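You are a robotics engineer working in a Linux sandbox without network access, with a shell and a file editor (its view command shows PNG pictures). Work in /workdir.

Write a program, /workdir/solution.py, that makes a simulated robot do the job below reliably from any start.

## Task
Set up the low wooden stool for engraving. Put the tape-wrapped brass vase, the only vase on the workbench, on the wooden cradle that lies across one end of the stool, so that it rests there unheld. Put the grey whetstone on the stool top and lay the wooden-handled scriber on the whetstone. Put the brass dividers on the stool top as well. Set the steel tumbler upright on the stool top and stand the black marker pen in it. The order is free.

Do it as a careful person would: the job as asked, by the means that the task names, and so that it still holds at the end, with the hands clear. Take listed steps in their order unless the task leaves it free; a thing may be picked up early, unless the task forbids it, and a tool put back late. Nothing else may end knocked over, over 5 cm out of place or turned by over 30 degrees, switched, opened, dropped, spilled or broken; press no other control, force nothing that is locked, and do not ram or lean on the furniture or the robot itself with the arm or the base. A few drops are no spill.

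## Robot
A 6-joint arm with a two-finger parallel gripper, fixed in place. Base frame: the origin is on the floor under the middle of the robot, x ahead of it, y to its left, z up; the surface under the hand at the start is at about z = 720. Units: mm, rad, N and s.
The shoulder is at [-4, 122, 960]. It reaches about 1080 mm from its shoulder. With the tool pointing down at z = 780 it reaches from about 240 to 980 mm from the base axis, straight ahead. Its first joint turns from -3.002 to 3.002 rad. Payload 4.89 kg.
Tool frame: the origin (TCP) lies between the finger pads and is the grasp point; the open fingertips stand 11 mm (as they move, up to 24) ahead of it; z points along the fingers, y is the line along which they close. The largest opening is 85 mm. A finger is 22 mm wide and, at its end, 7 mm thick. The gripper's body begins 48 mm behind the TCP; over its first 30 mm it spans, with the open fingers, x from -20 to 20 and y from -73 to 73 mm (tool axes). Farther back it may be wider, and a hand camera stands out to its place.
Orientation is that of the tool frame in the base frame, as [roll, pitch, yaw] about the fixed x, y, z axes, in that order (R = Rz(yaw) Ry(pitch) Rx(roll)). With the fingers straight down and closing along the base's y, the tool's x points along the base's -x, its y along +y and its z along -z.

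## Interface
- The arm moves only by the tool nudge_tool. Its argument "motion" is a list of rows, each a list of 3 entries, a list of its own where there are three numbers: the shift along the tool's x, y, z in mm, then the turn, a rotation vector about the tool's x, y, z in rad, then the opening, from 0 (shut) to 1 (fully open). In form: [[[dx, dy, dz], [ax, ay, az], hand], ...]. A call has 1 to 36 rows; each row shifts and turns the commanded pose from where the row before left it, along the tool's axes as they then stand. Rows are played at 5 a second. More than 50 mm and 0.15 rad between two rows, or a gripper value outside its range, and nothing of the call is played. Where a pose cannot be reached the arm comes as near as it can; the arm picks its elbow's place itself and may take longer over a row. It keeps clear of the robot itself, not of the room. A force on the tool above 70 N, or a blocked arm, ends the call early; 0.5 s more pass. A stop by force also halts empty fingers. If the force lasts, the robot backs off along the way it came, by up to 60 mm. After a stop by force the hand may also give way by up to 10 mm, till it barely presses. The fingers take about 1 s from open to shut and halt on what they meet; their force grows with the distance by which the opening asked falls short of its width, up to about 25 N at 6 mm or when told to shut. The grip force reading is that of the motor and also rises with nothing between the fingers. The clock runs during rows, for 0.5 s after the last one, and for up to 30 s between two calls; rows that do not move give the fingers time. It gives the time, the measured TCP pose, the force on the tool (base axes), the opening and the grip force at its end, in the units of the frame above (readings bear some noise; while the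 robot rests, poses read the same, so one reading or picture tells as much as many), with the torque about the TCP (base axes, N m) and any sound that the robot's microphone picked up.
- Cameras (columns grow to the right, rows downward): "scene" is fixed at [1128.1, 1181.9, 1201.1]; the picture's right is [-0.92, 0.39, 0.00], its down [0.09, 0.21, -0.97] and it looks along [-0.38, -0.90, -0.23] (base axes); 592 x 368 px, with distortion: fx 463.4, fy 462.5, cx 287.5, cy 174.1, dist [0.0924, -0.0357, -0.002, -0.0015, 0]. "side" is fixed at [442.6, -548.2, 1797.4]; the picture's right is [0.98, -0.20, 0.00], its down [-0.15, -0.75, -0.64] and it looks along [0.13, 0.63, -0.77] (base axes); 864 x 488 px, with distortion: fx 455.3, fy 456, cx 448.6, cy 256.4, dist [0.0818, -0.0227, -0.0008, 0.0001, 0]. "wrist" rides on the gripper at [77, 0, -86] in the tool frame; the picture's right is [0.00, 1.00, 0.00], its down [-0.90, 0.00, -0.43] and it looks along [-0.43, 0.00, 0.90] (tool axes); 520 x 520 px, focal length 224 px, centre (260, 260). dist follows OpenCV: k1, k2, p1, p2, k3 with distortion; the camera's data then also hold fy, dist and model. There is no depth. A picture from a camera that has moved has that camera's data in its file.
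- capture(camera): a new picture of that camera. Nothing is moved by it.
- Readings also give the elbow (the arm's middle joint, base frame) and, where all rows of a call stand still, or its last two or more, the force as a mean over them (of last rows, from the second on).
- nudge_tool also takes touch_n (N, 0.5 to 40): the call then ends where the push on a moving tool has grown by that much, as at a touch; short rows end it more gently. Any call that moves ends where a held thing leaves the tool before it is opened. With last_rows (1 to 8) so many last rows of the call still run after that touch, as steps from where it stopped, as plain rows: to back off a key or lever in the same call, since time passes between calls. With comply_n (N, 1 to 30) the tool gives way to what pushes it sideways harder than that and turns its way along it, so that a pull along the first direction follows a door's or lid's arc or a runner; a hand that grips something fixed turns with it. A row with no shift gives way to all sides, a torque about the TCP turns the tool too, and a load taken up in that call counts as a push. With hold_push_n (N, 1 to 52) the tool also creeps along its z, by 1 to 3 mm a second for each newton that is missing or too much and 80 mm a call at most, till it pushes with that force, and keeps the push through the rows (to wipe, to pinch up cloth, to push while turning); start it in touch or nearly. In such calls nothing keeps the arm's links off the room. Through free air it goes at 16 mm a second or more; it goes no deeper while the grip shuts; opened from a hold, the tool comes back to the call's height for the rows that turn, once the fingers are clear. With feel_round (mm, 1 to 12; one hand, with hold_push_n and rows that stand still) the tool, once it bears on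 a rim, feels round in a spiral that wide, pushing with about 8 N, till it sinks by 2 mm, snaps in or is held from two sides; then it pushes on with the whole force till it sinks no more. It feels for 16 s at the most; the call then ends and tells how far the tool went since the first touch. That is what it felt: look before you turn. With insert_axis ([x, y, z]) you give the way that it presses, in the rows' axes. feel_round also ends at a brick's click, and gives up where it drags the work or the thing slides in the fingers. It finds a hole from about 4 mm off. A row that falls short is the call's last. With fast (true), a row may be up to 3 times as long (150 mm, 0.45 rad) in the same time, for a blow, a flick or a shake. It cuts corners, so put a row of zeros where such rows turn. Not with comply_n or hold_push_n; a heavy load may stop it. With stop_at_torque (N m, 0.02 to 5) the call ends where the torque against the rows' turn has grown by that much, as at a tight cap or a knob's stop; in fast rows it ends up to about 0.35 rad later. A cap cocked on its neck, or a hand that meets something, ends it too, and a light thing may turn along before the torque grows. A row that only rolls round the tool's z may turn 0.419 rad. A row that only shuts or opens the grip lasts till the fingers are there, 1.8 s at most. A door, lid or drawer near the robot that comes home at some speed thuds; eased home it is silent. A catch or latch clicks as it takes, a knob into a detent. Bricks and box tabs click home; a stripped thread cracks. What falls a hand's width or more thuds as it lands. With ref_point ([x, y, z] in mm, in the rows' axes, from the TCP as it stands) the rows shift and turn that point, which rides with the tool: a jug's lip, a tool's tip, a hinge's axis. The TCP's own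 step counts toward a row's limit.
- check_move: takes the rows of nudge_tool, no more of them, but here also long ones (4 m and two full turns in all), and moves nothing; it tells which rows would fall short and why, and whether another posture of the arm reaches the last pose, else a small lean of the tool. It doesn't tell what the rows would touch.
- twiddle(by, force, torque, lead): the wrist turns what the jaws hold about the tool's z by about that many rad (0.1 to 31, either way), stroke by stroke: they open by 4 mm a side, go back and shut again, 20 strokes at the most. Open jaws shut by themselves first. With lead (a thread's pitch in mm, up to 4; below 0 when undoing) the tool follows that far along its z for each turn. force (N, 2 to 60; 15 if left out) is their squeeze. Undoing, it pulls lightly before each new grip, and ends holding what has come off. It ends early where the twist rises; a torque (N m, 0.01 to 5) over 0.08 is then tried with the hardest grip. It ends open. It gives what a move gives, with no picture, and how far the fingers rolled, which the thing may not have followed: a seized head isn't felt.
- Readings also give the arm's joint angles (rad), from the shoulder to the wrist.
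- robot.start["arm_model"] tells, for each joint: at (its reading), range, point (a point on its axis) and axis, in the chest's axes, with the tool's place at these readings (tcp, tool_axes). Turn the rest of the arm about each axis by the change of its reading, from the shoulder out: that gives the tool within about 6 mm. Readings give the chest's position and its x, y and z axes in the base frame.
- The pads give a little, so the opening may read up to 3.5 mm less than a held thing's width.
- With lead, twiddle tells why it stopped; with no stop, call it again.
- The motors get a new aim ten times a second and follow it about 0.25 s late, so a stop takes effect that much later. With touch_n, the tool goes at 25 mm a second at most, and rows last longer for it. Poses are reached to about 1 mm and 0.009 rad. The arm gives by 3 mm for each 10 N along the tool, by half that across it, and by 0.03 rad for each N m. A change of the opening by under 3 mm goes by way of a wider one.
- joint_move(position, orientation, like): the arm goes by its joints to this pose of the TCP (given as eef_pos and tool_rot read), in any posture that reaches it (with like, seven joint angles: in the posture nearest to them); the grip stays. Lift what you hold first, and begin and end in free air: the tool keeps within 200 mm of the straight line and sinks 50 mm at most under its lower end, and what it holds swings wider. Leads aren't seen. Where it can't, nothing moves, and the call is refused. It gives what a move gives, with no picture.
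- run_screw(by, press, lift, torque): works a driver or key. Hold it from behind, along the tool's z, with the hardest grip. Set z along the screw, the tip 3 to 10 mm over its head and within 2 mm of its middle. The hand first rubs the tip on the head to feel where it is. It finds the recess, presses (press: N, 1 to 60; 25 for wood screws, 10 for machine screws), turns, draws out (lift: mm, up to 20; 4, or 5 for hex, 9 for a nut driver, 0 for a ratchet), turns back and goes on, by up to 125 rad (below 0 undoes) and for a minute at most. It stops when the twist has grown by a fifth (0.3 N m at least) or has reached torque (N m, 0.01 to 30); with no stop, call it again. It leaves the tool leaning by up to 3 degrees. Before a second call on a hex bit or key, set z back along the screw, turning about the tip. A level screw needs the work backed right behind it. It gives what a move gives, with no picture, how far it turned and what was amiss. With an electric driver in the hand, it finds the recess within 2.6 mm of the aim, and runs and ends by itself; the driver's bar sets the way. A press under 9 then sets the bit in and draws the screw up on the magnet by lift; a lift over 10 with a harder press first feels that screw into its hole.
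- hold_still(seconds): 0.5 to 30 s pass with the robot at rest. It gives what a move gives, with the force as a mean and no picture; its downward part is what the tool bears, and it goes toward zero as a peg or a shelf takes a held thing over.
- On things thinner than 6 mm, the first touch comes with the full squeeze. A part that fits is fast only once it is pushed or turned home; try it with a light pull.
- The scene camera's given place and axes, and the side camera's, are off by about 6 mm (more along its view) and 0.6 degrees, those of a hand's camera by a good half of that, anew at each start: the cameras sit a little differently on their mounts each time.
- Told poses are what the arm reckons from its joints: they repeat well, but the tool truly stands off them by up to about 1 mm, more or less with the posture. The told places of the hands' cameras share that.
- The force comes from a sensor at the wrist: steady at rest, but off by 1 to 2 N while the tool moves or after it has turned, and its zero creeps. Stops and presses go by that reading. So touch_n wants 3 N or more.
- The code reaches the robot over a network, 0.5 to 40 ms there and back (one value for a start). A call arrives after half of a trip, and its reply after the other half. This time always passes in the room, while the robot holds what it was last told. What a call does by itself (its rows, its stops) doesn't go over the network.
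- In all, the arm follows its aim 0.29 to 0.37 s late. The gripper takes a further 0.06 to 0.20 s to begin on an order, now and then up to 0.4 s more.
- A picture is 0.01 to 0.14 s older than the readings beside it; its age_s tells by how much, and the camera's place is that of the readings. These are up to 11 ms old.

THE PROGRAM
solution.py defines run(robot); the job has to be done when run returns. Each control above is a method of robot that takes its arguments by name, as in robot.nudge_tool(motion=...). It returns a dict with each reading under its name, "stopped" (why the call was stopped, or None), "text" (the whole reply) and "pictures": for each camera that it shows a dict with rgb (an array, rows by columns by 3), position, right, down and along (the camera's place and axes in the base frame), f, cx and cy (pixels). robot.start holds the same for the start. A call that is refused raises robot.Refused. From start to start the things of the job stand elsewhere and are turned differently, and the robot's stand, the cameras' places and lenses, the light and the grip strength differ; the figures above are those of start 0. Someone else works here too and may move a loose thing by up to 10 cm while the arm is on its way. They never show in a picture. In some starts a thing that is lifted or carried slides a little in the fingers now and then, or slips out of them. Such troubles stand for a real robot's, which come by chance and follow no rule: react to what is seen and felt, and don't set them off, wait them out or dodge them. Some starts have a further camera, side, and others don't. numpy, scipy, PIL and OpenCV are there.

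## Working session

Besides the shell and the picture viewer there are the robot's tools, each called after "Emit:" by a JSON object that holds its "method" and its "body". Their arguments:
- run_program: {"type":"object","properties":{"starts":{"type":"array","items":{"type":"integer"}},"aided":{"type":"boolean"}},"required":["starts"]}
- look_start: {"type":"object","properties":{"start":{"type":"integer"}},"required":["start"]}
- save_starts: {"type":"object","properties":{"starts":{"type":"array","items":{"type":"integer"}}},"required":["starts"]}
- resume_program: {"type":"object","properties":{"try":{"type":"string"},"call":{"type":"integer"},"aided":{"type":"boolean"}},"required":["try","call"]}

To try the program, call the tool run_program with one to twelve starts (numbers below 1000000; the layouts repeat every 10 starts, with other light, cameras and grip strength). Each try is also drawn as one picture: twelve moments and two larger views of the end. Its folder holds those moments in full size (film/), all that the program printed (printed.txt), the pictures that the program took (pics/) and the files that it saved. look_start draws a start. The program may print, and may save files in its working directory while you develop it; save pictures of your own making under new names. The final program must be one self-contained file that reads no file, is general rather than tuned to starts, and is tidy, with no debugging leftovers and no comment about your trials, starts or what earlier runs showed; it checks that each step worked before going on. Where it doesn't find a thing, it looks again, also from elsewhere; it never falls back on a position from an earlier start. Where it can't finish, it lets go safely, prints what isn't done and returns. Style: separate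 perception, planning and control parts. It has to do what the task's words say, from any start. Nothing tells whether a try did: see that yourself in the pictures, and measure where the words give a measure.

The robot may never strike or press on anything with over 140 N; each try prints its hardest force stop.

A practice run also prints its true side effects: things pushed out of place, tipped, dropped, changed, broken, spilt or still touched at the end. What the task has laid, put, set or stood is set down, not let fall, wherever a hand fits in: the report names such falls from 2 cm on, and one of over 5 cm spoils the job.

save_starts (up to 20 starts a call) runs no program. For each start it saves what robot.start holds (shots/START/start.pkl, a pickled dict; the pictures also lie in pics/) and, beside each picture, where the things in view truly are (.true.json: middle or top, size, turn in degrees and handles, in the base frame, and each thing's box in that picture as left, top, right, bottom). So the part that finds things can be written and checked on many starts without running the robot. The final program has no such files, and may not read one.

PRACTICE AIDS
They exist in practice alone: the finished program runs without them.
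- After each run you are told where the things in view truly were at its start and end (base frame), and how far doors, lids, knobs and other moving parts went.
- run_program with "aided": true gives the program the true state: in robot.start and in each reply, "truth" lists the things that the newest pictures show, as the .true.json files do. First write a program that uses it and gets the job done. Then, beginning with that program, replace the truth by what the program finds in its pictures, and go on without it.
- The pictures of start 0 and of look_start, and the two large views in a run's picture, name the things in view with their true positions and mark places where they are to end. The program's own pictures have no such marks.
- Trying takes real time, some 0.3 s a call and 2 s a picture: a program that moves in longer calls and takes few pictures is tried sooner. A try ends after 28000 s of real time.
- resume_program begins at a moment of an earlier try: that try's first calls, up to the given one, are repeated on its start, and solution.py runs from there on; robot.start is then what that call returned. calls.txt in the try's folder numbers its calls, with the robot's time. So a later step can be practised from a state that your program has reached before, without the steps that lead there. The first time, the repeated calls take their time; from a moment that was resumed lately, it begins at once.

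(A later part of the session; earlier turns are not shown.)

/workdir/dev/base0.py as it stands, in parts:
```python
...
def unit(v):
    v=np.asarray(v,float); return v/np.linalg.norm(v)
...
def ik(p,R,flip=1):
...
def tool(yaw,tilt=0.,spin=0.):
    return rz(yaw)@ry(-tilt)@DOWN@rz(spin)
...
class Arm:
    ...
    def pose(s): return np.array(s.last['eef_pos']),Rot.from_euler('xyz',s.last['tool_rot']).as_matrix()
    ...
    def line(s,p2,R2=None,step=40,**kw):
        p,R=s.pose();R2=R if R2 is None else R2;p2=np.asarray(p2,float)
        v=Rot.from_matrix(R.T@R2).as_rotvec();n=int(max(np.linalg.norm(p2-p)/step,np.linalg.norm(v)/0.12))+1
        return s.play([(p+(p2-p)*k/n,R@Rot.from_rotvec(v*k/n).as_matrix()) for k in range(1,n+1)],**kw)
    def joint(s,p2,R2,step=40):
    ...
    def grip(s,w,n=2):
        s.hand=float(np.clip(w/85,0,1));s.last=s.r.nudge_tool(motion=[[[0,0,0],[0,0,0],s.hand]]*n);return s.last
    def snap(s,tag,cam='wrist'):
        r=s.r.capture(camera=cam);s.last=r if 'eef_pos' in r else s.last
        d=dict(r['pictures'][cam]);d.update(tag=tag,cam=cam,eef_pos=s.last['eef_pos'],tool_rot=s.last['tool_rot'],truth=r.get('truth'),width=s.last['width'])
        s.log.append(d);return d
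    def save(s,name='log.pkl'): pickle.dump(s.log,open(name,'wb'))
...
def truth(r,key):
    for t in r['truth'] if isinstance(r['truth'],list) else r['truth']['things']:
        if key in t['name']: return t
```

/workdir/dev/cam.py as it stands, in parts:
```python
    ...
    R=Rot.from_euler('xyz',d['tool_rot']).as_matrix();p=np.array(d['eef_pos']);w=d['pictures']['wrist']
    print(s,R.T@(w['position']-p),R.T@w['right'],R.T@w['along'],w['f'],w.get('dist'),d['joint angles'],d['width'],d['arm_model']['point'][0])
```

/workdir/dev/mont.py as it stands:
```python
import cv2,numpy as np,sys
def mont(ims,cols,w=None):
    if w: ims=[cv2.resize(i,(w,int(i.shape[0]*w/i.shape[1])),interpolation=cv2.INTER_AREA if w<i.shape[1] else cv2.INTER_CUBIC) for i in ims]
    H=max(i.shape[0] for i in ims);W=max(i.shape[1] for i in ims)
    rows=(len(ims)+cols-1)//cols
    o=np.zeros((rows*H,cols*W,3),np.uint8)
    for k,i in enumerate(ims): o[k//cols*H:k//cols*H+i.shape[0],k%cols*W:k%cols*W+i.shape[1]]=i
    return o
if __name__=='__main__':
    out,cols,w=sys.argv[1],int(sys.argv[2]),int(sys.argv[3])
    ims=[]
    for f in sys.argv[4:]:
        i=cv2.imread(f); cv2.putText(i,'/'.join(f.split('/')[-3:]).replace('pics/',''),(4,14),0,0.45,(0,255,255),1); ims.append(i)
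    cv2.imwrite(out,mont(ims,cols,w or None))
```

View /workdir/tmp/a.png

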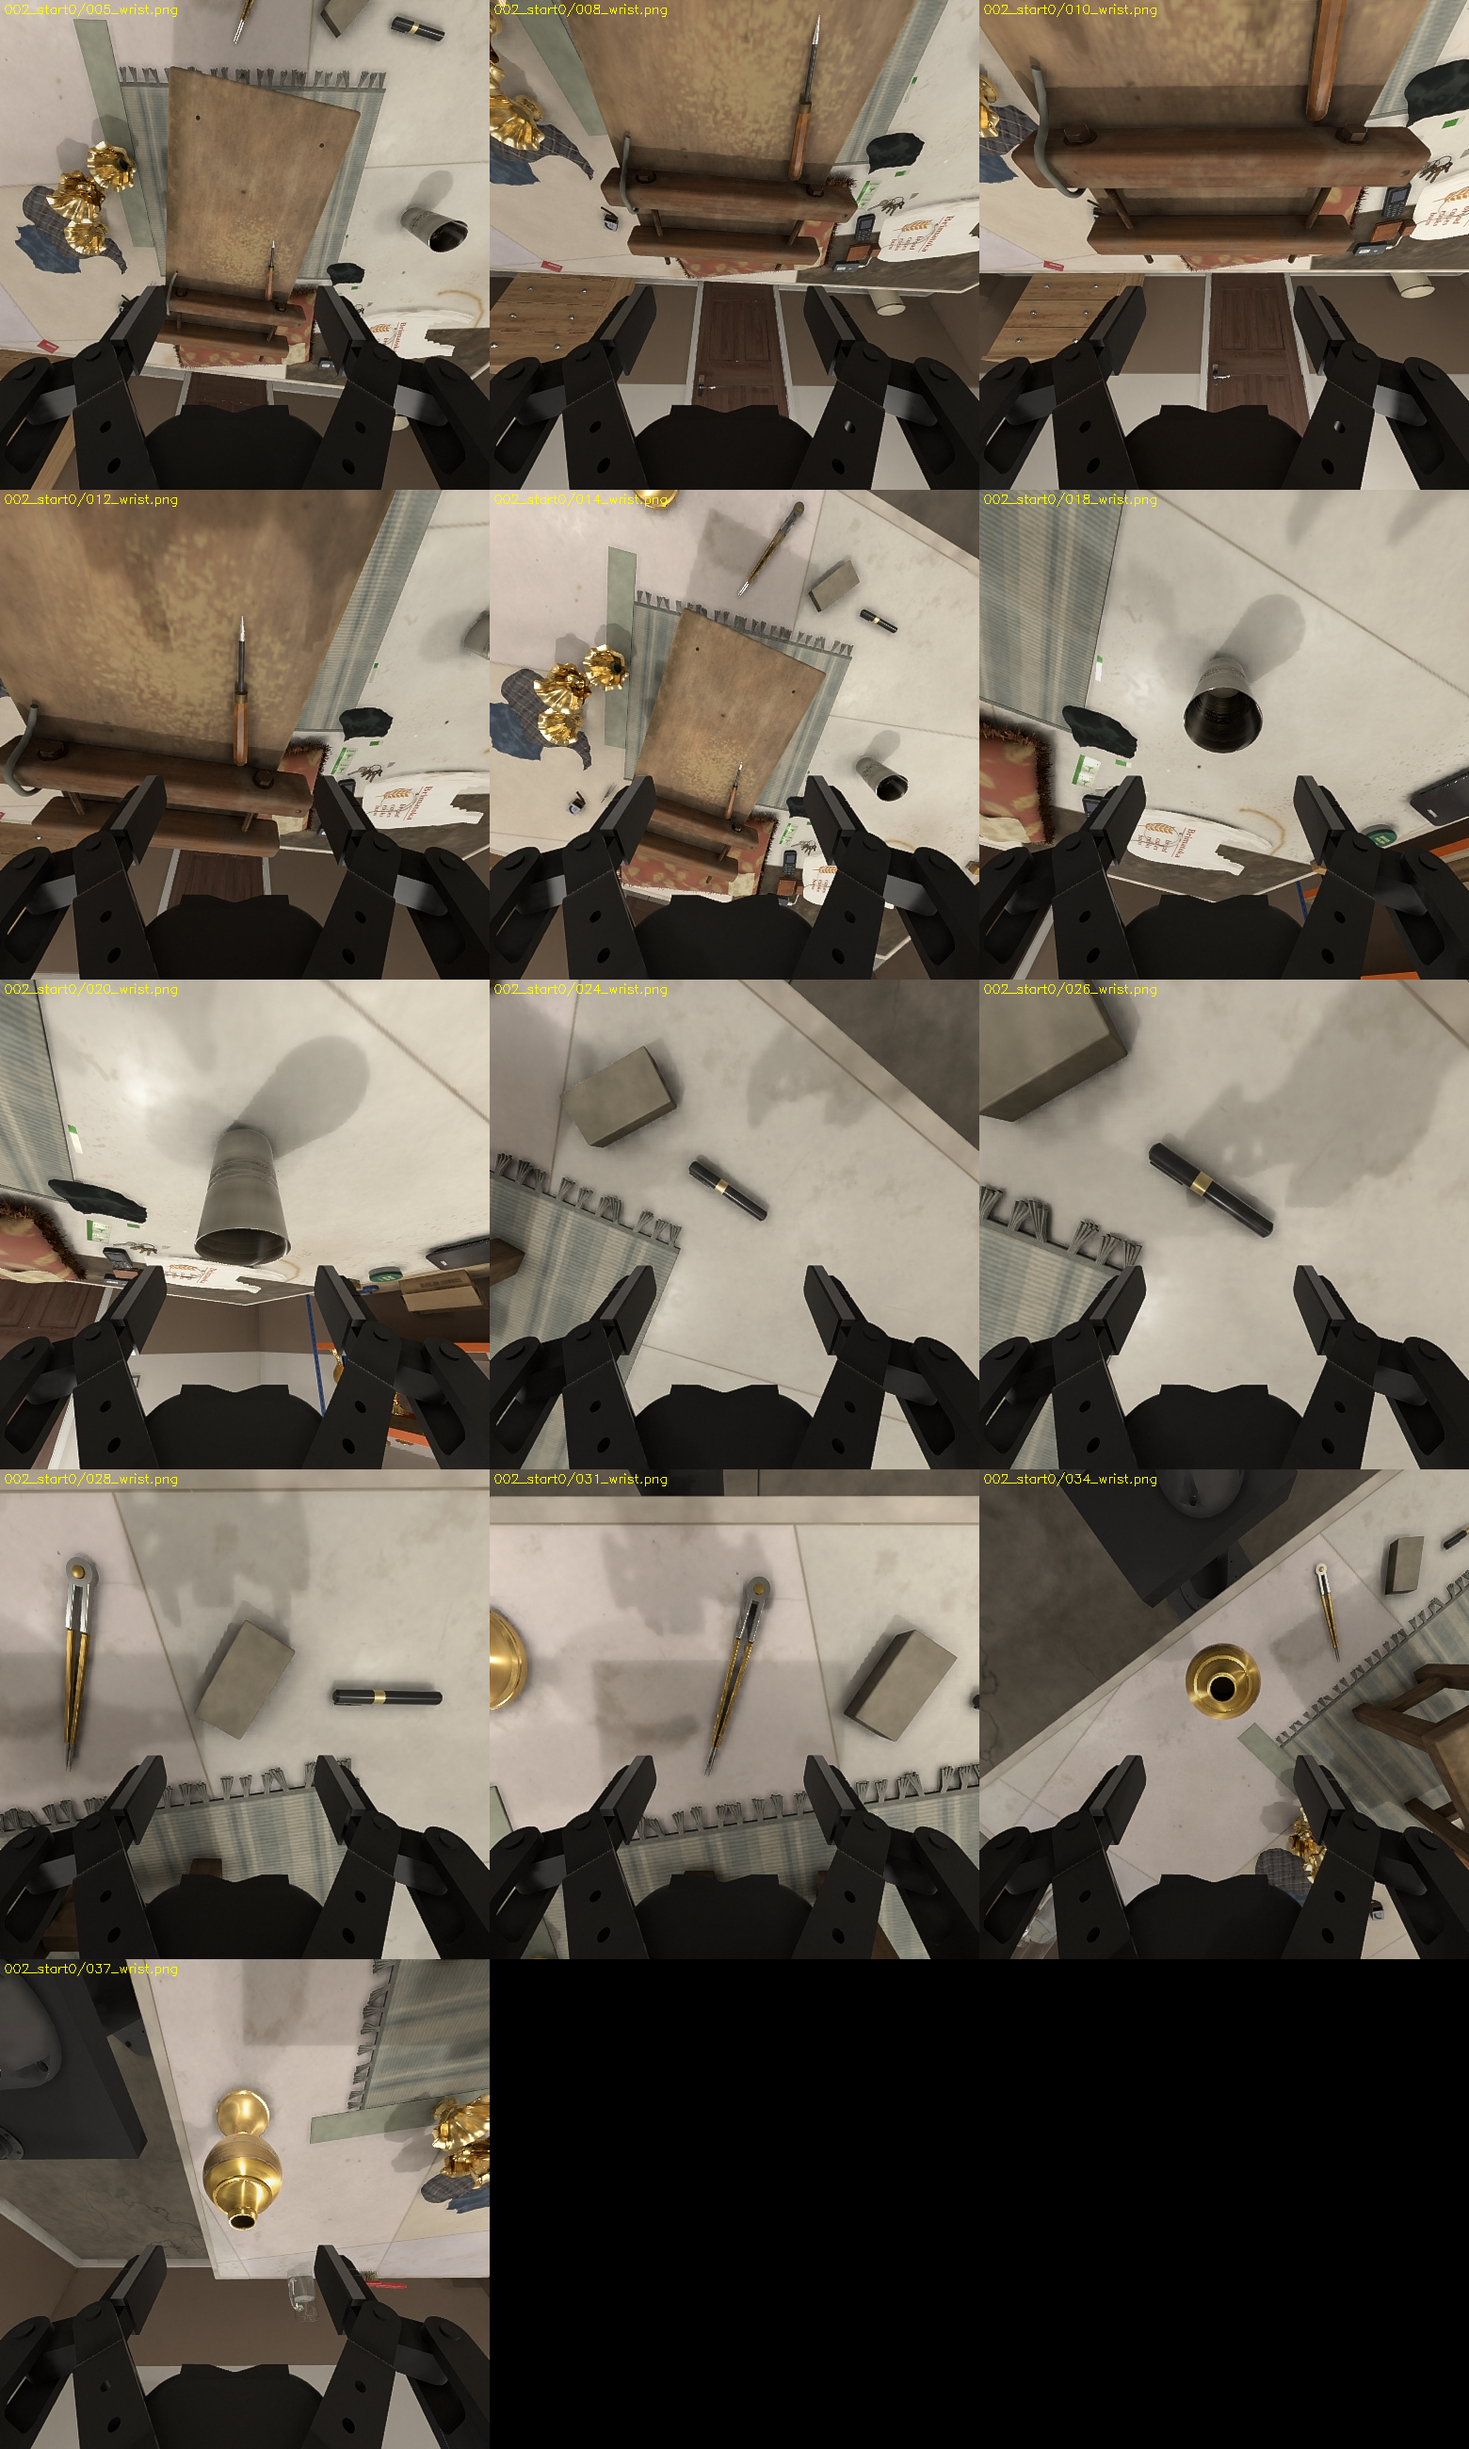

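```bash
cd /workdir; cat > dev/cal0.py <<'E'
import sys,pickle,time;sys.path.insert(0,'dev')
from base0 import *
from scipy.optimize import least_squares
def cam(d,x=np.zeros(6)):
    R=np.array([d['right'],d['down'],d['along']],float).T
    u,_,vt=np.linalg.svd(R);R=u@vt
    return np.array(d['position'])+R@x[:3],R@Rot.from_rotvec(x[3:]*1e-3).as_matrix()
def calib(L,c0=259.5):
    sift=cv2.SIFT_create(1200,contrastThreshold=0.02);F=[]
    for d in L:
        g=cv2.cvtColor(d['rgb'],cv2.COLOR_RGB2GRAY);m=np.zeros_like(g);m[:300]=255
        k,de=sift.detectAndCompute(g,m);F.append((np.array([p.pt for p in k])-0.25,de))
    I=[];J=[];A=[];Bv=[]
    for i in range(len(L)):
        for j in range(i):
            ms=cv2.BFMatcher().knnMatch(F[i][1],F[j][1],k=2)
            ms=[m for m,n in ms if m.distance<0.7*n.distance]
            for m in ms:
                I.append(i);J.append(j);A.append(F[i][0][m.queryIdx]);Bv.append(F[j][0][m.trainIdx])
    I,J=np.array(I),np.array(J);f=L[0]['f']
    A=np.c_[(np.array(A)-c0)/f,np.ones(len(I))];Bv=np.c_[(np.array(Bv)-c0)/f,np.ones(len(I))]
    def res(x):
        C=[cam(d,x) for d in L];P=np.array([c[0] for c in C]);R=np.array([c[1] for c in C])
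        a=np.einsum('nij,nj->ni',R[I],A);b=np.einsum('nij,nj->ni',R[J],Bv);t=P[J]-P[I]
        na=np.einsum('nji,nj->ni',R[I],np.cross(b,t));nb=np.einsum('nji,nj->ni',R[J],np.cross(t,a))
        return f*(np.cross(t,a)*b).sum(1)/np.sqrt((na[:,:2]**2).sum(1)+(nb[:,:2]**2).sum(1))
    ok=abs(res(np.zeros(6)))<8
    s=least_squares(lambda x:np.r_[res(x)[ok],x[:3]/4,x[3:]/7],np.zeros(6),loss='cauchy',f_scale=0.5)
    r=res(s.x)[ok]
    print(len(I),ok.sum(),s.x,np.median(abs(res(np.zeros(6))[ok])),np.median(abs(r)),np.sqrt(np.diag(np.linalg.inv(s.jac.T@s.jac)))*0.4)
    return s.x
def proj(d,x,P):
    p,R=cam(d,x);c=(P-p)@R
    return c[...,:2]/c[...,2:]*d['f']+259.5
def ortho(d,x,o,u,v,nu,nv,res):
    g=np.asarray(o)+(np.arange(nu)-(nu-1)/2)[None,:,None]*res*np.asarray(u)+(np.arange(nv)-(nv-1)/2)[:,None,None]*res*np.asarray(v)
    m=proj(d,x,g).astype(np.float32)
    im=cv2.remap(d['rgb'][...,::-1],m[...,0],m[...,1],cv2.INTER_CUBIC).copy()
    for k in range(-400,401,10):
        a=int(round((nu-1)/2+k/res));b=int(round((nv-1)/2+k/res));l=12 if k%50==0 else 5
        cv2.line(im,(a,0),(a,l),(0,255,0));cv2.line(im,(0,b),(l,b),(0,255,0))
        if k%50==0: cv2.putText(im,str(k),(a-8,24),0,.35,(0,255,0));cv2.putText(im,str(k),(14,b+4),0,.35,(0,255,0))
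        for k2 in range(-400,401,10):
            cv2.circle(im,(a,int(round((nv-1)/2+k2/res))),1 if k%50==0 and k2%50==0 else 0,(255,255,0),-1)
    return im
if __name__=='__main__':
    L=pickle.load(open('runs/002_start0/log.pkl','rb'))
    t=time.time();x=calib(L);print(time.time()-t);calib(L[::2]);calib(L[1::2]);calib(L,260)
    D={d['tag']:d for d in L}
    def ax(deg): a=np.radians(deg);return [np.cos(a),np.sin(a),0],[np.sin(a),-np.cos(a),0]
    from mont import mont
    ims=[ortho(D['pen2'],x,[419,423,728],*ax(90),800,240,.3),ortho(D['scriber'],x,[853,212,981],*ax(-170),800,240,.3),ortho(D['stone'],x,[401,104,726],*ax(-16),800,240,.3),ortho(D['stone'],x,[404,274,745],*ax(59+90),800,240,.3)]
    a=mont(ims,2)
    b=mont([ortho(D['stool'],x,[830,146,975],*ax(0),800,500,.7),ortho(D['cradle'],x,[999,157,1013],*ax(90),800,500,.4)],2)
    cv2.imwrite('tmp/a.png',np.vstack([a,b]))
    np.save('tmp/x0.npy',x)
E
python3 dev/cal0.py
```

```text
1036 553 [ 2.387 -2.869  1.233 -1.24  -3.998  1.414] 0.47756310610617747 0.23055947344150984 [0.492 0.312 0.345 0.621 0.581 0.638]
1.7873203754425049
293 180 [ 3.753 -0.363  0.071  2.399 -3.244 -0.457] 0.21163600861756848 0.16408828611056384 [1.056 0.822 1.17  1.509 1.602 1.253]
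213 111 [ 0.536 -0.765  3.552 -0.247 -2.71   2.359] 0.9249746946435178 0.17361115094045398 [0.913 1.077 1.296 2.267 2.509 1.65 ]
1036 554 [ 2.356 -2.641  0.99  -2.907 -2.061  1.699] 0.4730685988136194 0.24320110055664998 [0.5   0.318 0.349 0.635 0.569 0.657]
```

View /workdir/tmp/a.png

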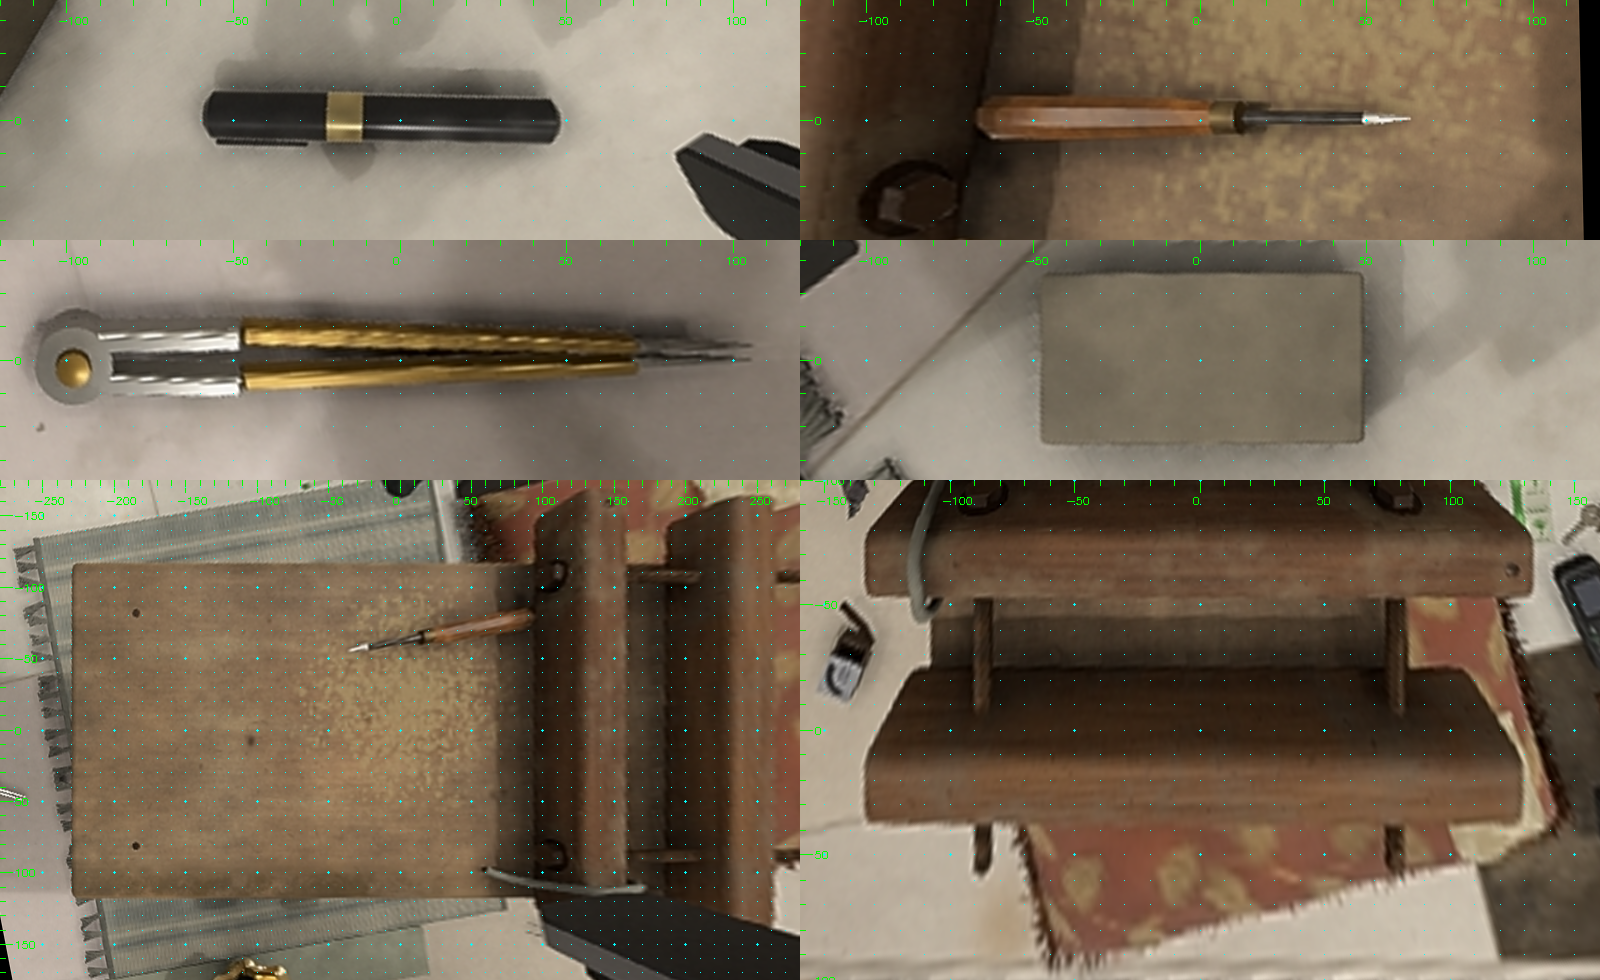

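```bash
cd /workdir; cat > dev/prof.py <<'E'
import sys,pickle,time;sys.path.insert(0,'dev')
from cal0 import *
import cal0
from mont import mont
def projd(d,x,P):
    p,R=cam(d,x);c=(P-p)@R;u=c[...,:2]/c[...,2:]
    if 'dist' in d:
        k1,k2,p1,p2,k3=d['dist'];r2=(u**2).sum(-1,keepdims=True)
        u=u*(1+k1*r2+k2*r2*r2)
    return u*[d['f'],d.get('fy',d['f'])]+[d['cx']-.5,d['cy']-.5]
cal0.proj=projd
def side(d,x,c,nu=400,nv=700,res=.45):
    v=np.array(c,float)-d['position'];v[2]=0;v=unit(v)
    return ortho(d,x,c,[v[1],-v[0],0],[0,0,-1],nu,nv,res)
S=lambda s,c:pickle.load(open(f'shots/{s}/start.pkl','rb'))['pictures'][c]
z=np.zeros(6)
L=pickle.load(open('runs/002_start0/log.pkl','rb'));D={d['tag']:d for d in L};x=np.load('tmp/x0.npy')
ims=[side(S(7,'scene'),z,[315,84,870]),side(S(18,'scene'),z,[452,11,870]),side(S(0,'scene'),z,[374,-169,870]),side(D['tumb2'],x,[772,630,770],400,700,.3)]
a=mont(ims,4)
b=ortho(S(4,'scene'),z,[830,196+117,870],[-1,0,0],[0,0,-1],1600,760,.45)
cv2.imwrite('tmp/a.png',np.vstack([a,b]))
E
python3 dev/prof.py
```

```text
(no output)
```

View /workdir/tmp/a.png

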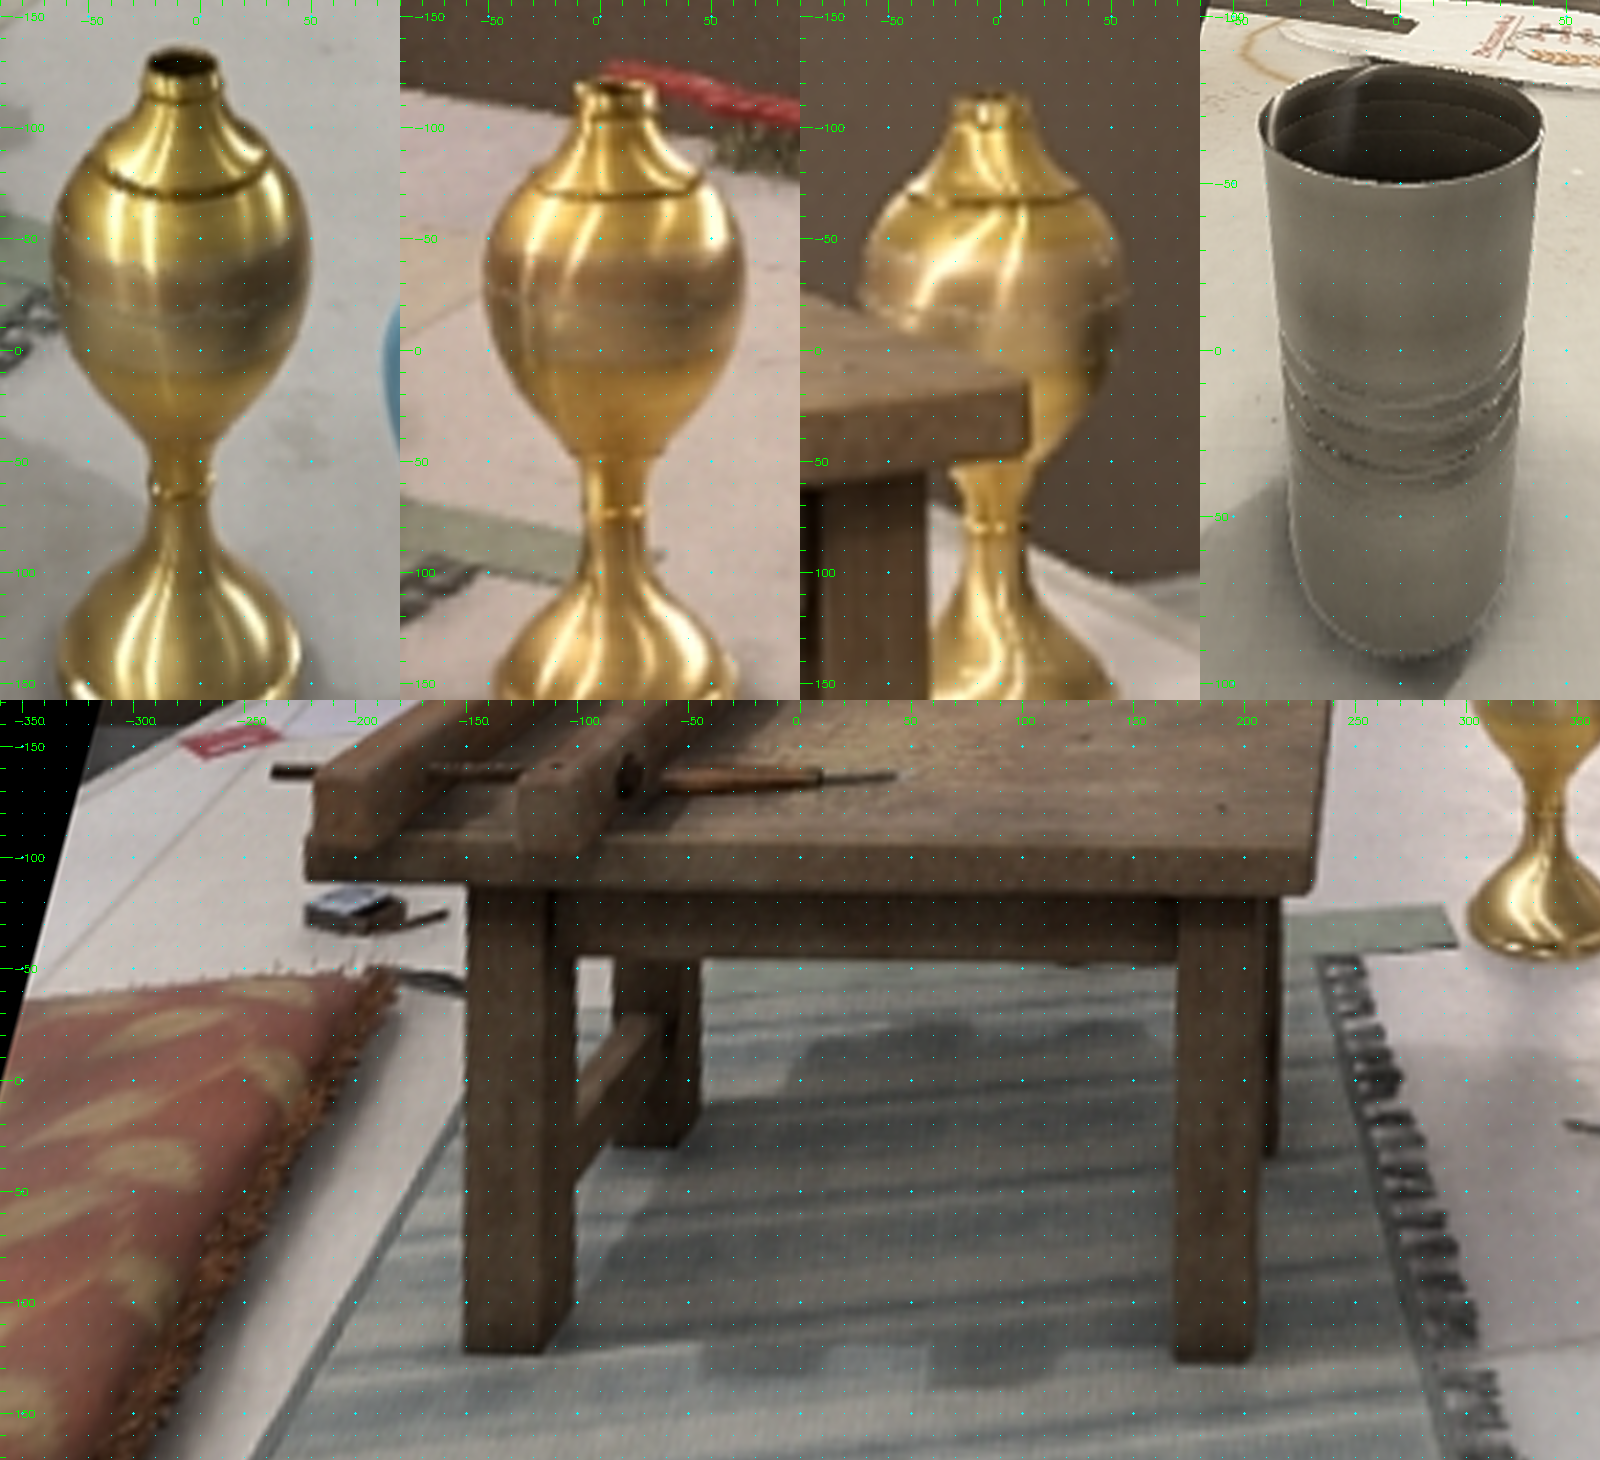

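```bash
cd /workdir; cat > dev/ex2.py <<'E'
def run(robot):
    a=Arm(robot)
    def show(tag,r=None):
        r=r or a.last
        print(tag,r['t'],r['eef_pos'],'F',r['wrist_force'],r['moment'],'w',r['width'],r['grip_force'],r['stopped'])
    def tr(key):
        r=robot.capture(camera='scene');t=truth(r,key);print('   ',t);return t
    V=np.array([374,-169,720.])
    R=tool(-0.9,np.radians(55));z=R[:,2]
    def tcp(base,h,R): return base+[0,0,h]-8*R[:,2]
    a.joint(tcp(V,273,R)-90*z+[0,0,60],R);a.snap('pre');tr('vase');a.grip(70)
    a.line(tcp(V,280,R))
    for h in (280,274,268,262):
        a.line(tcp(V,h,R));a.grip(0,4);show(f'h{h}');a.grip(60,3)
    tr('vase')
    a.line(tcp(V,272,R));show('open',robot.hold_still(seconds=.5));a.grip(0,4);show('shut');a.snap('held');a.snap('held','side')
    a.line(a.pose()[0]+[0,0,30],step=8);show('lift',robot.hold_still(seconds=.5));tr('vase')
    a.line(a.pose()[0]+[0,0,310],step=25);show('up');tr('vase')
    R2=tool(0.1,np.radians(55));C=np.array([978,157,1013.])
    a.line([600,0,1330],tool(-0.2,np.radians(55)),step=25);show('mid');a.snap('m');a.snap('m','side')
    a.line(tcp(C,272+25,R2),R2,step=25);show('over');tr('vase');a.snap('over')
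    a.line(tcp(C,272-5,R2),step=2,touch_n=3);show('touch');show('still',robot.hold_still(seconds=.5));tr('vase')
    a.grip(70,4);show('open');tr('vase');a.line(a.pose()[0]-100*R2[:,2]);a.snap('after');tr('vase');a.snap('m','side')
    robot.hold_still(seconds=5);tr('vase');tr('cradle')
    a.save()
E
cat dev/base0.py dev/ex2.py > solution.py
```

```text
(no output)
```

Emit:
{"method": "run_program", "body": {"starts": [0], "aided": true}}

```text
start 0: the program ran to its end; ended at 60 s after 46 calls; force stops 0; side effects: none; picture: runs/003_start0/film.png
truly, at the start (base frame, mm): tape-wrapped brass vase middle [374.0, -169.0, 856.0], turned -136.0 degrees; wooden vase cradle middle [999.0, 157.0, 994.0], turned 90.0 degrees; whetstone middle [404.0, 274.0, 732.0], turned 59.0 degrees; stool top top [760.0, 146.0, 975.0], turned 90.0 degrees; engraving scriber middle [853.0, 212.0, 980.0], turned -170.0 degrees; brass dividers middle [401.0, 104.0, 724.0], turned -16.0 degrees; steel tumbler middle [772.0, 630.0, 781.0], turned -57.0 degrees; marker pen middle [419.0, 423.0, 728.0], turned -180.0 degrees
truly, at the end (base frame, mm): tape-wrapped brass vase middle [374.0, -169.0, 856.0], turned -136.0 degrees; wooden vase cradle middle [999.0, 157.0, 994.0], turned 90.0 degrees; whetstone middle [404.0, 274.0, 732.0], turned 59.0 degrees; stool top top [760.0, 146.0, 975.0], turned 90.0 degrees; engraving scriber middle [853.0, 212.0, 980.0], turned -170.0 degrees; brass dividers middle [401.0, 104.0, 724.0], turned -16.0 degrees; steel tumbler middle [772.0, 630.0, 781.0], turned -57.0 degrees; marker pen middle [419.0, 423.0, 728.0], turned -180.0 degrees; grey cord middle [940.0, 58.0, 993.0]; sliding cradle bar middle [1028.0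, 155.0, 994.0], slid to -0.0 (shut 0.0, open 35.0); foot end cradle nut middle [1047.0, 63.0, 994.0], turned to 0.0 degrees (shut 0.0, open 10080.0); neck end cradle nut middle [1048.0, 246.0, 994.0], turned to 0.0 degrees (shut 0.0, open 10080.0); low work stool middle [830.0, 146.0, 853.0], turned 90.0 degrees
truly, parts that move: dividers leg turns from 0 (shut) to 70 (open) degrees: 0 at the start, 0 to 0 on the way, 0 at the end; sliding cradle bar slides from 0 (shut) to 35 (open) mm: -0 at the start, -0 to -0 on the way, -0 at the end; neck end cradle nut turns from 0 (shut) to 10080 (open) degrees: 0 at the start, 0 to 0 on the way, 0 at the end; foot end cradle nut turns from 0 (shut) to 10080 (open) degrees: 0 at the start, 0 to 0 on the way, 0 at the end
[348.7, -136.9, 1053.7] F [0.9, -5.2, -1.0] [0.3, -0.08, 0.29] w 0.0 20.3 None
h268 20.6 [348.7, -136.9, 1053.7] F [1.4, -5.0, -1.2] [0.28, -0.05, 0.24] w 0.0 20.1 None
h262 25.9 [348.7, -136.9, 1053.7] F [1.4, -4.9, -1.3] [0.25, -0.05, 0.24] w 0.0 20.4 None
    {'name': 'tape-wrapped brass vase', 'centre': [374.0, -169.0, 856.0], 'size': [119.0, 119.0, 273.0], 'yaw': -136.0, 'tilt': 0, 'foot_top_z': [720.0, 993.0]}
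open 30.0 [348.7, -136.9, 1053.7] F [1.1, -5.1, -1.6] [0.25, -0.11, 0.28] w 60.4 0.0 None
shut 32.3 [348.7, -136.9, 1053.7] F [1.2, -5.2, -1.7] [0.24, -0.1, 0.27] w 0.0 20.3 None
lift 34.9 [348.4, -136.8, 1084.1] F [0.7, -5.3, -1.8] [0.25, -0.15, 0.31] w 0.0 19.9 None
    {'name': 'tape-wrapped brass vase', 'centre': [374.0, -169.0, 856.0], 'size': [119.0, 119.0, 273.0], 'yaw': -136.0, 'tilt': 0, 'foot_top_z': [720.0, 993.0]}
up 38.2 [348.0, -136.6, 1393.9] F [1.1, -5.4, -1.2] [0.29, -0.08, 0.28] w 0.0 20.2 None
    {'name': 'tape-wrapped brass vase', 'centre': [374.0, -169.0, 856.0], 'size': [119.0, 119.0, 273.0], 'yaw': -136.0, 'tilt': 0, 'foot_top_z': [720.0, 993.0]}
mid 41.2 [600.4, 0.8, 1330.4] F [-0.4, -3.8, -1.4] [0.23, -0.29, 0.48] w 0.0 20.4 None
over 45.5 [971.6, 156.2, 1314.8] F [-0.2, -2.7, -0.8] [0.18, -0.21, 0.36] w 0.0 20.3 None
    {'name': 'tape-wrapped brass vase', 'centre': [374.0, -169.0, 856.0], 'size': [119.0, 119.0, 273.0], 'yaw': -136.0, 'tilt': 0, 'foot_top_z': [720.0, 993.0]}
touch 49.4 [971.6, 156.1, 1285.6] F [0.1, 0.3, 0.5] [-0.02, 0.06, -0.02] w 0.0 19.7 None
still 50.5 [971.6, 156.1, 1285.4] F [-0.2, 0.1, 0.2] [-0.01, 0.01, -0.01] w 0.0 20.6 None
    {'name': 'tape-wrapped brass vase', 'centre': [374.0, -169.0, 856.0], 'size': [119.0, 119.0, 273.0], 'yaw': -136.0, 'tilt': 0, 'foot_top_z': [720.0, 993.0]}
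open 53.0 [971.6, 156.1, 1285.4] F [0.0, 0.1, 0.3] [-0.01, 0.04, 0.01] w 70.4 0.0 None
    {'name': 'tape-wrapped brass vase', 'centre': [374.0, -169.0, 856.0], 'size': [119.0, 119.0, 273.0], 'yaw': -136.0, 'tilt': 0, 'foot_top_z': [720.0, 993.0]}
    {'name': 'tape-wrapped brass vase', 'centre': [374.0, -169.0, 856.0], 'size': [119.0, 119.0, 273.0], 'yaw': -136.0, 'tilt': 0, 'foot_top_z': [720.0, 993.0]}
    {'name': 'tape-wrapped brass vase', 'centre': [374.0, -169.0, 856.0], 'size': [119.0, 119.0, 273.0], 'yaw': -136.0, 'tilt': 0, 'foot_top_z': [720.0, 993.0]}
    {'name': 'wooden vase cradle', 'centre': [999.0, 157.0, 994.0], 'size': [275.0, 169.0, 38.0], 'yaw': 90.0, 'tilt': 0, 'foot_top_z': [975.0, 1013.0]}
```

```bash
cd /workdir; head -8 runs/003_start0/printed.txt | cut -c1-400; ls runs/003_start0/pics/*.png
```

```text
    {'name': 'tape-wrapped brass vase', 'centre': [374.0, -169.0, 856.0], 'size': [119.0, 119.0, 273.0], 'yaw': -136.0, 'tilt': 0, 'foot_top_z': [720.0, 993.0]}
h280 9.8 [348.7, -136.9, 1053.7] F [1.3, -5.2, -0.9] [0.32, -0.03, 0.27] w 0.0 17.9 None
h274 15.1 [348.7, -136.9, 1053.7] F [0.9, -5.2, -1.0] [0.3, -0.08, 0.29] w 0.0 20.3 None
h268 20.6 [348.7, -136.9, 1053.7] F [1.4, -5.0, -1.2] [0.28, -0.05, 0.24] w 0.0 20.1 None
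h262 25.9 [348.7, -136.9, 1053.7] F [1.4, -4.9, -1.3] [0.25, -0.05, 0.24] w 0.0 20.4 None
    {'name': 'tape-wrapped brass vase', 'centre': [374.0, -169.0, 856.0], 'size': [119.0, 119.0, 273.0], 'yaw': -136.0, 'tilt': 0, 'foot_top_z': [720.0, 993.0]}
open 30.0 [348.7, -136.9, 1053.7] F [1.1, -5.1, -1.6] [0.25, -0.11, 0.28] w 60.4 0.0 None
shut 32.3 [348.7, -136.9, 1053.7] F [1.2, -5.2, -1.7] [0.24, -0.1, 0.27] w 0.0 20.3 None
runs/003_start0/pics/000_scene.png
runs/003_start0/pics/000_side.png
runs/003_start0/pics/000_wrist.png
runs/003_start0/pics/002_wrist.png
runs/003_start0/pics/003_scene.png
runs/003_start0/pics/022_scene.png
runs/003_start0/pics/026_wrist.png
runs/003_start0/pics/027_side.png
runs/003_start0/pics/031_scene.png
runs/003_start0/pics/033_scene.png
runs/003_start0/pics/035_wrist.png
runs/003_start0/pics/036_side.png
runs/003_start0/pics/039_scene.png
runs/003_start0/pics/040_wrist.png
runs/003_start0/pics/043_scene.png
runs/003_start0/pics/045_scene.png
runs/003_start0/pics/047_wrist.png
runs/003_start0/pics/048_scene.png
runs/003_start0/pics/049_side.png
runs/003_start0/pics/052_scene.png
runs/003_start0/pics/053_scene.png
```

```bash
cd /workdir; python3 dev/mont.py tmp/a.png 2 0 runs/003_start0/pics/{027_side,022_scene,036_side,049_side}.png; python3 - <<'E'
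import sys;sys.path.insert(0,'dev')
from base0 import *
R=tool(-0.9,np.radians(55))
print(ik(np.array([348.7,-136.9,1053.7]),R),ik(np.array([370,-164,1004.]),R))
E
```

```text
[-0.825 -0.906  2.765  2.818  1.632  0.043] [-0.846 -0.532  2.846  3.274  1.615  0.031]
```

View /workdir/tmp/a.png

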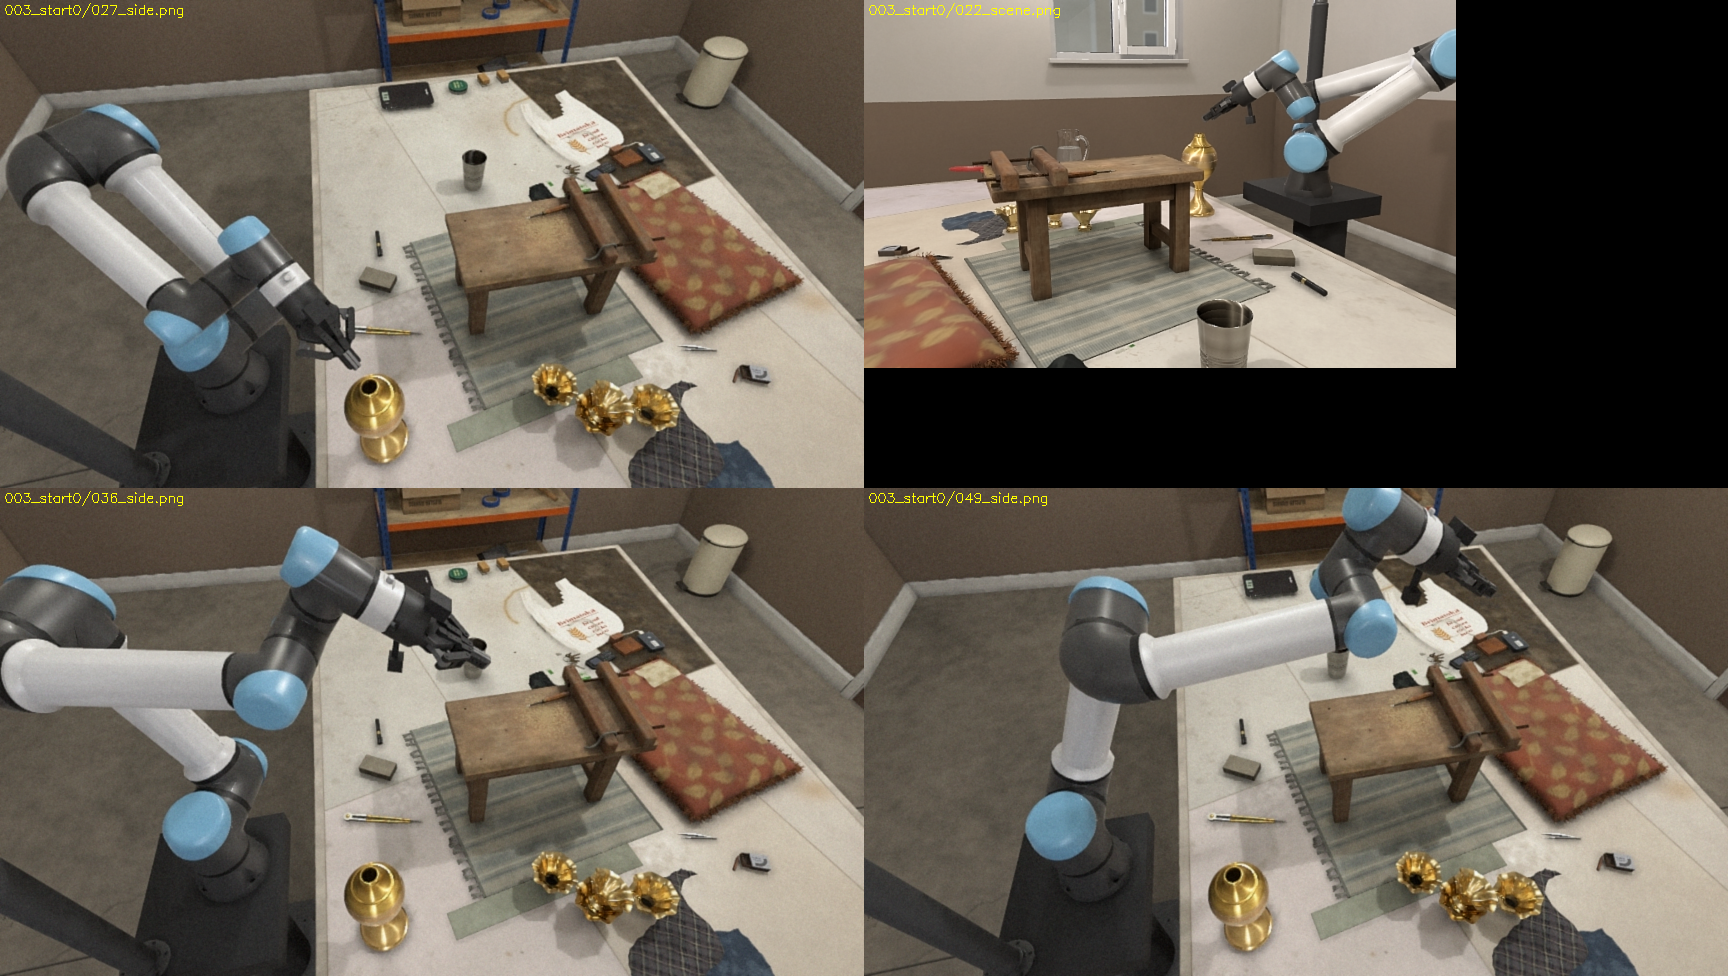

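```bash
cd /workdir; cat > dev/ex3.py <<'E'
def run(robot):
    a=Arm(robot)
    d=robot.start['pictures']['side']
    P=d['position']+330*d['along']-60*d['down']
    print(P,d['along'],d['right'])
    a.joint([600,0,1400],tool(0,0.8))
    y=-d['along'];z=-d['right'] if d['right'][0]<0 else d['right']
    z=unit(z-y*(z@y))
    for tag,R in (('y',np.array([np.cross(y,z),y,z]).T),('y2',np.array([np.cross(-y,z),-y,z]).T),('x',np.array([y,np.cross(z,y),z]).T),('x2',np.array([-y,np.cross(z,-y),z]).T)):
        print(tag,ik(P+80*z,R))
        if a.joint(P+80*z,R) is None: continue
        print(a.last['text'])
        a.grip(85,3);a.snap(tag,'side');a.grip(15,3);a.snap(tag+'c','side')
    a.save()
E
cat dev/base0.py dev/ex3.py > solution.py
```

```text
(no output)
```

Emit:
{"method": "run_program", "body": {"starts": [2], "aided": true}}

```text
start 2: the program ran to its end; ended at 39 s after 21 calls; force stops 0; side effects: none; picture: runs/004_start2/film.png
truly, at the start (base frame, mm): tape-wrapped brass vase middle [377.0, 13.0, 856.0], turned 61.0 degrees; wooden vase cradle middle [807.0, 606.0, 994.0], turned 135.0 degrees; whetstone middle [110.0, 445.0, 732.0], turned 95.0 degrees; stool top top [646.0, 428.0, 975.0], turned 135.0 degrees; engraving scriber middle [666.0, 541.0, 980.0], turned -125.0 degrees; brass dividers middle [413.0, 232.0, 726.0], turned 100.0 degrees; steel tumbler middle [80.0, 709.0, 781.0], turned 118.0 degrees; marker pen middle [209.0, 383.0, 728.0], turned -135.0 degrees
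truly, at the end (base frame, mm): tape-wrapped brass vase middle [377.0, 13.0, 856.0], turned 61.0 degrees; wooden vase cradle middle [807.0, 606.0, 994.0], turned 135.0 degrees; whetstone middle [110.0, 445.0, 732.0], turned 95.0 degrees; stool top top [646.0, 428.0, 975.0], turned 135.0 degrees; engraving scriber middle [666.0, 541.0, 980.0], turned -125.0 degrees; brass dividers middle [413.0, 232.0, 726.0], turned 100.0 degrees; steel tumbler middle [80.0, 709.0, 781.0], turned 118.0 degrees; marker pen middle [209.0, 383.0, 728.0], turned -135.0 degrees
[ 826.63   101.154 1454.861] [-0.667  0.439 -0.603] [0.55  0.835 0.   ]
y [-0.249  0.72   0.657  2.948  0.333  2.495]
t: 7.1
eef_pos: [871.1, 168.2, 1454.3]
tool_rot: [1.581, -0.923, 2.549]
wrist_force: [1.1, 1.6, -2.1]
moment: [0.24, -0.17, 0.05]
width: 85.2
grip_force: 0.1
joint angles: [-0.248, 0.714, 0.0, 0.667, 2.932, 0.337, 2.477]
elbow: [331.0, -62.0, 1280.9]
joints allow a turn about the tool's z of: [0.524, -5.411]
chest position: [-0.1, -0.1, 959.9]
chest axes: [[1.0, 0.0, 0.0], [0.0, 1.0, 0.0], [0.0, 0.0, 1.0]]
y2 [-0.249  0.72   0.657  2.948  0.333 -0.647]
t: 16.6
eef_pos: [871.1, 167.2, 1455.3]
tool_rot: [-1.564, 0.925, -0.574]
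wrist_force: [0.9, 0.2, -1.7]
moment: [0.3, -0.11, 0.13]
width: 14.4
grip_force: 0.0
joint angles: [-0.251, 0.728, 0.0, 0.646, 2.957, 0.33, -0.635]
elbow: [335.8, -63.2, 1277.2]
joints allow a turn about the tool's z of: [3.665, -2.443]
chest position: [-0.1, -0.1, 959.9]
chest axes: [[1.0, 0.0, 0.0], [0.0, 1.0, 0.0], [0.0, 0.0, 1.0]]
x [-0.249  0.72   0.657  2.948  0.333 -2.217]
t: 24.2
eef_pos: [870.4, 168.1, 1453.9]
tool_rot: [-1.571, -0.644, -0.583]
wrist_force: [-0.3, -0.7, -0.3]
moment: [0.08, -0.01, 0.02]
width: 14.4
grip_force: 0.1
joint angles: [-0.25, 0.717, 0.0, 0.665, 2.951, 0.335, -2.217]
elbow: [332.0, -62.0, 1279.9]
joints allow a turn about the tool's z of: [5.236, -0.873]
chest position: [0.0, -0.2, 959.9]
chest axes: [[1.0, 0.0, -0.0002], [0.0, 1.0, 0.0001], [0.0002, -0.0001, 1.0]]
x2 [-0.249  0.72   0.657  2.948  0.333  0.924]
t: 34.7
eef_pos: [870.3, 167.5, 1453.6]
tool_rot: [1.571, 0.645, 2.559]
wrist_force: [1.3, 1.1, -2.2]
moment: [0.3, -0.16, 0.12]
width: 14.8
grip_force: 0.0
joint angles: [-0.25, 0.717, 0.0, 0.665, 2.953, 0.333, 0.925]
elbow: [332.0, -62.0, 1279.9]
joints allow a turn about the tool's z of: [2.094, -4.014]
chest position: [0.0, -0.1, 959.9]
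chest axes: [[1.0, 0.0, -0.0001], [0.0, 1.0, 0.0001], [0.0001, -0.0001, 1.0]]
```

```bash
cd /workdir; cat > dev/hand.py <<'E'
import sys,pickle,time;sys.path.insert(0,'dev')
from cal0 import *
import cal0
from mont import mont
def projd(d,x,P):
    p,R=cam(d,x);c=(P-p)@R;u=c[...,:2]/c[...,2:]
    if 'dist' in d:
        k1,k2,p1,p2,k3=d['dist'];r2=(u**2).sum(-1,keepdims=True)
        u=u*(1+k1*r2+k2*r2*r2)
    return u*[d['f'],d.get('fy',d['f'])]+[d['cx']-.5,d['cy']-.5]
cal0.proj=projd
L=pickle.load(open('runs/004_start2/log.pkl','rb'));ims=[]
for d in L:
    if d['tag'] not in('y','y2c','x','xc'):continue
    R=Rot.from_euler('xyz',d['tool_rot']).as_matrix();p=np.array(d['eef_pos'])
    d['rgb']=(255*(d['rgb']/255.)**0.55).astype(np.uint8)
    ims.append(ortho(d,np.zeros(6),p-100*R[:,2],R[:,2],R[:,0] if d['tag'][0]=='y' else R[:,1],760,620,.42))
cv2.imwrite('tmp/a.png',mont(ims,2))
E
python3 dev/hand.py
```

```text
(no output)
```

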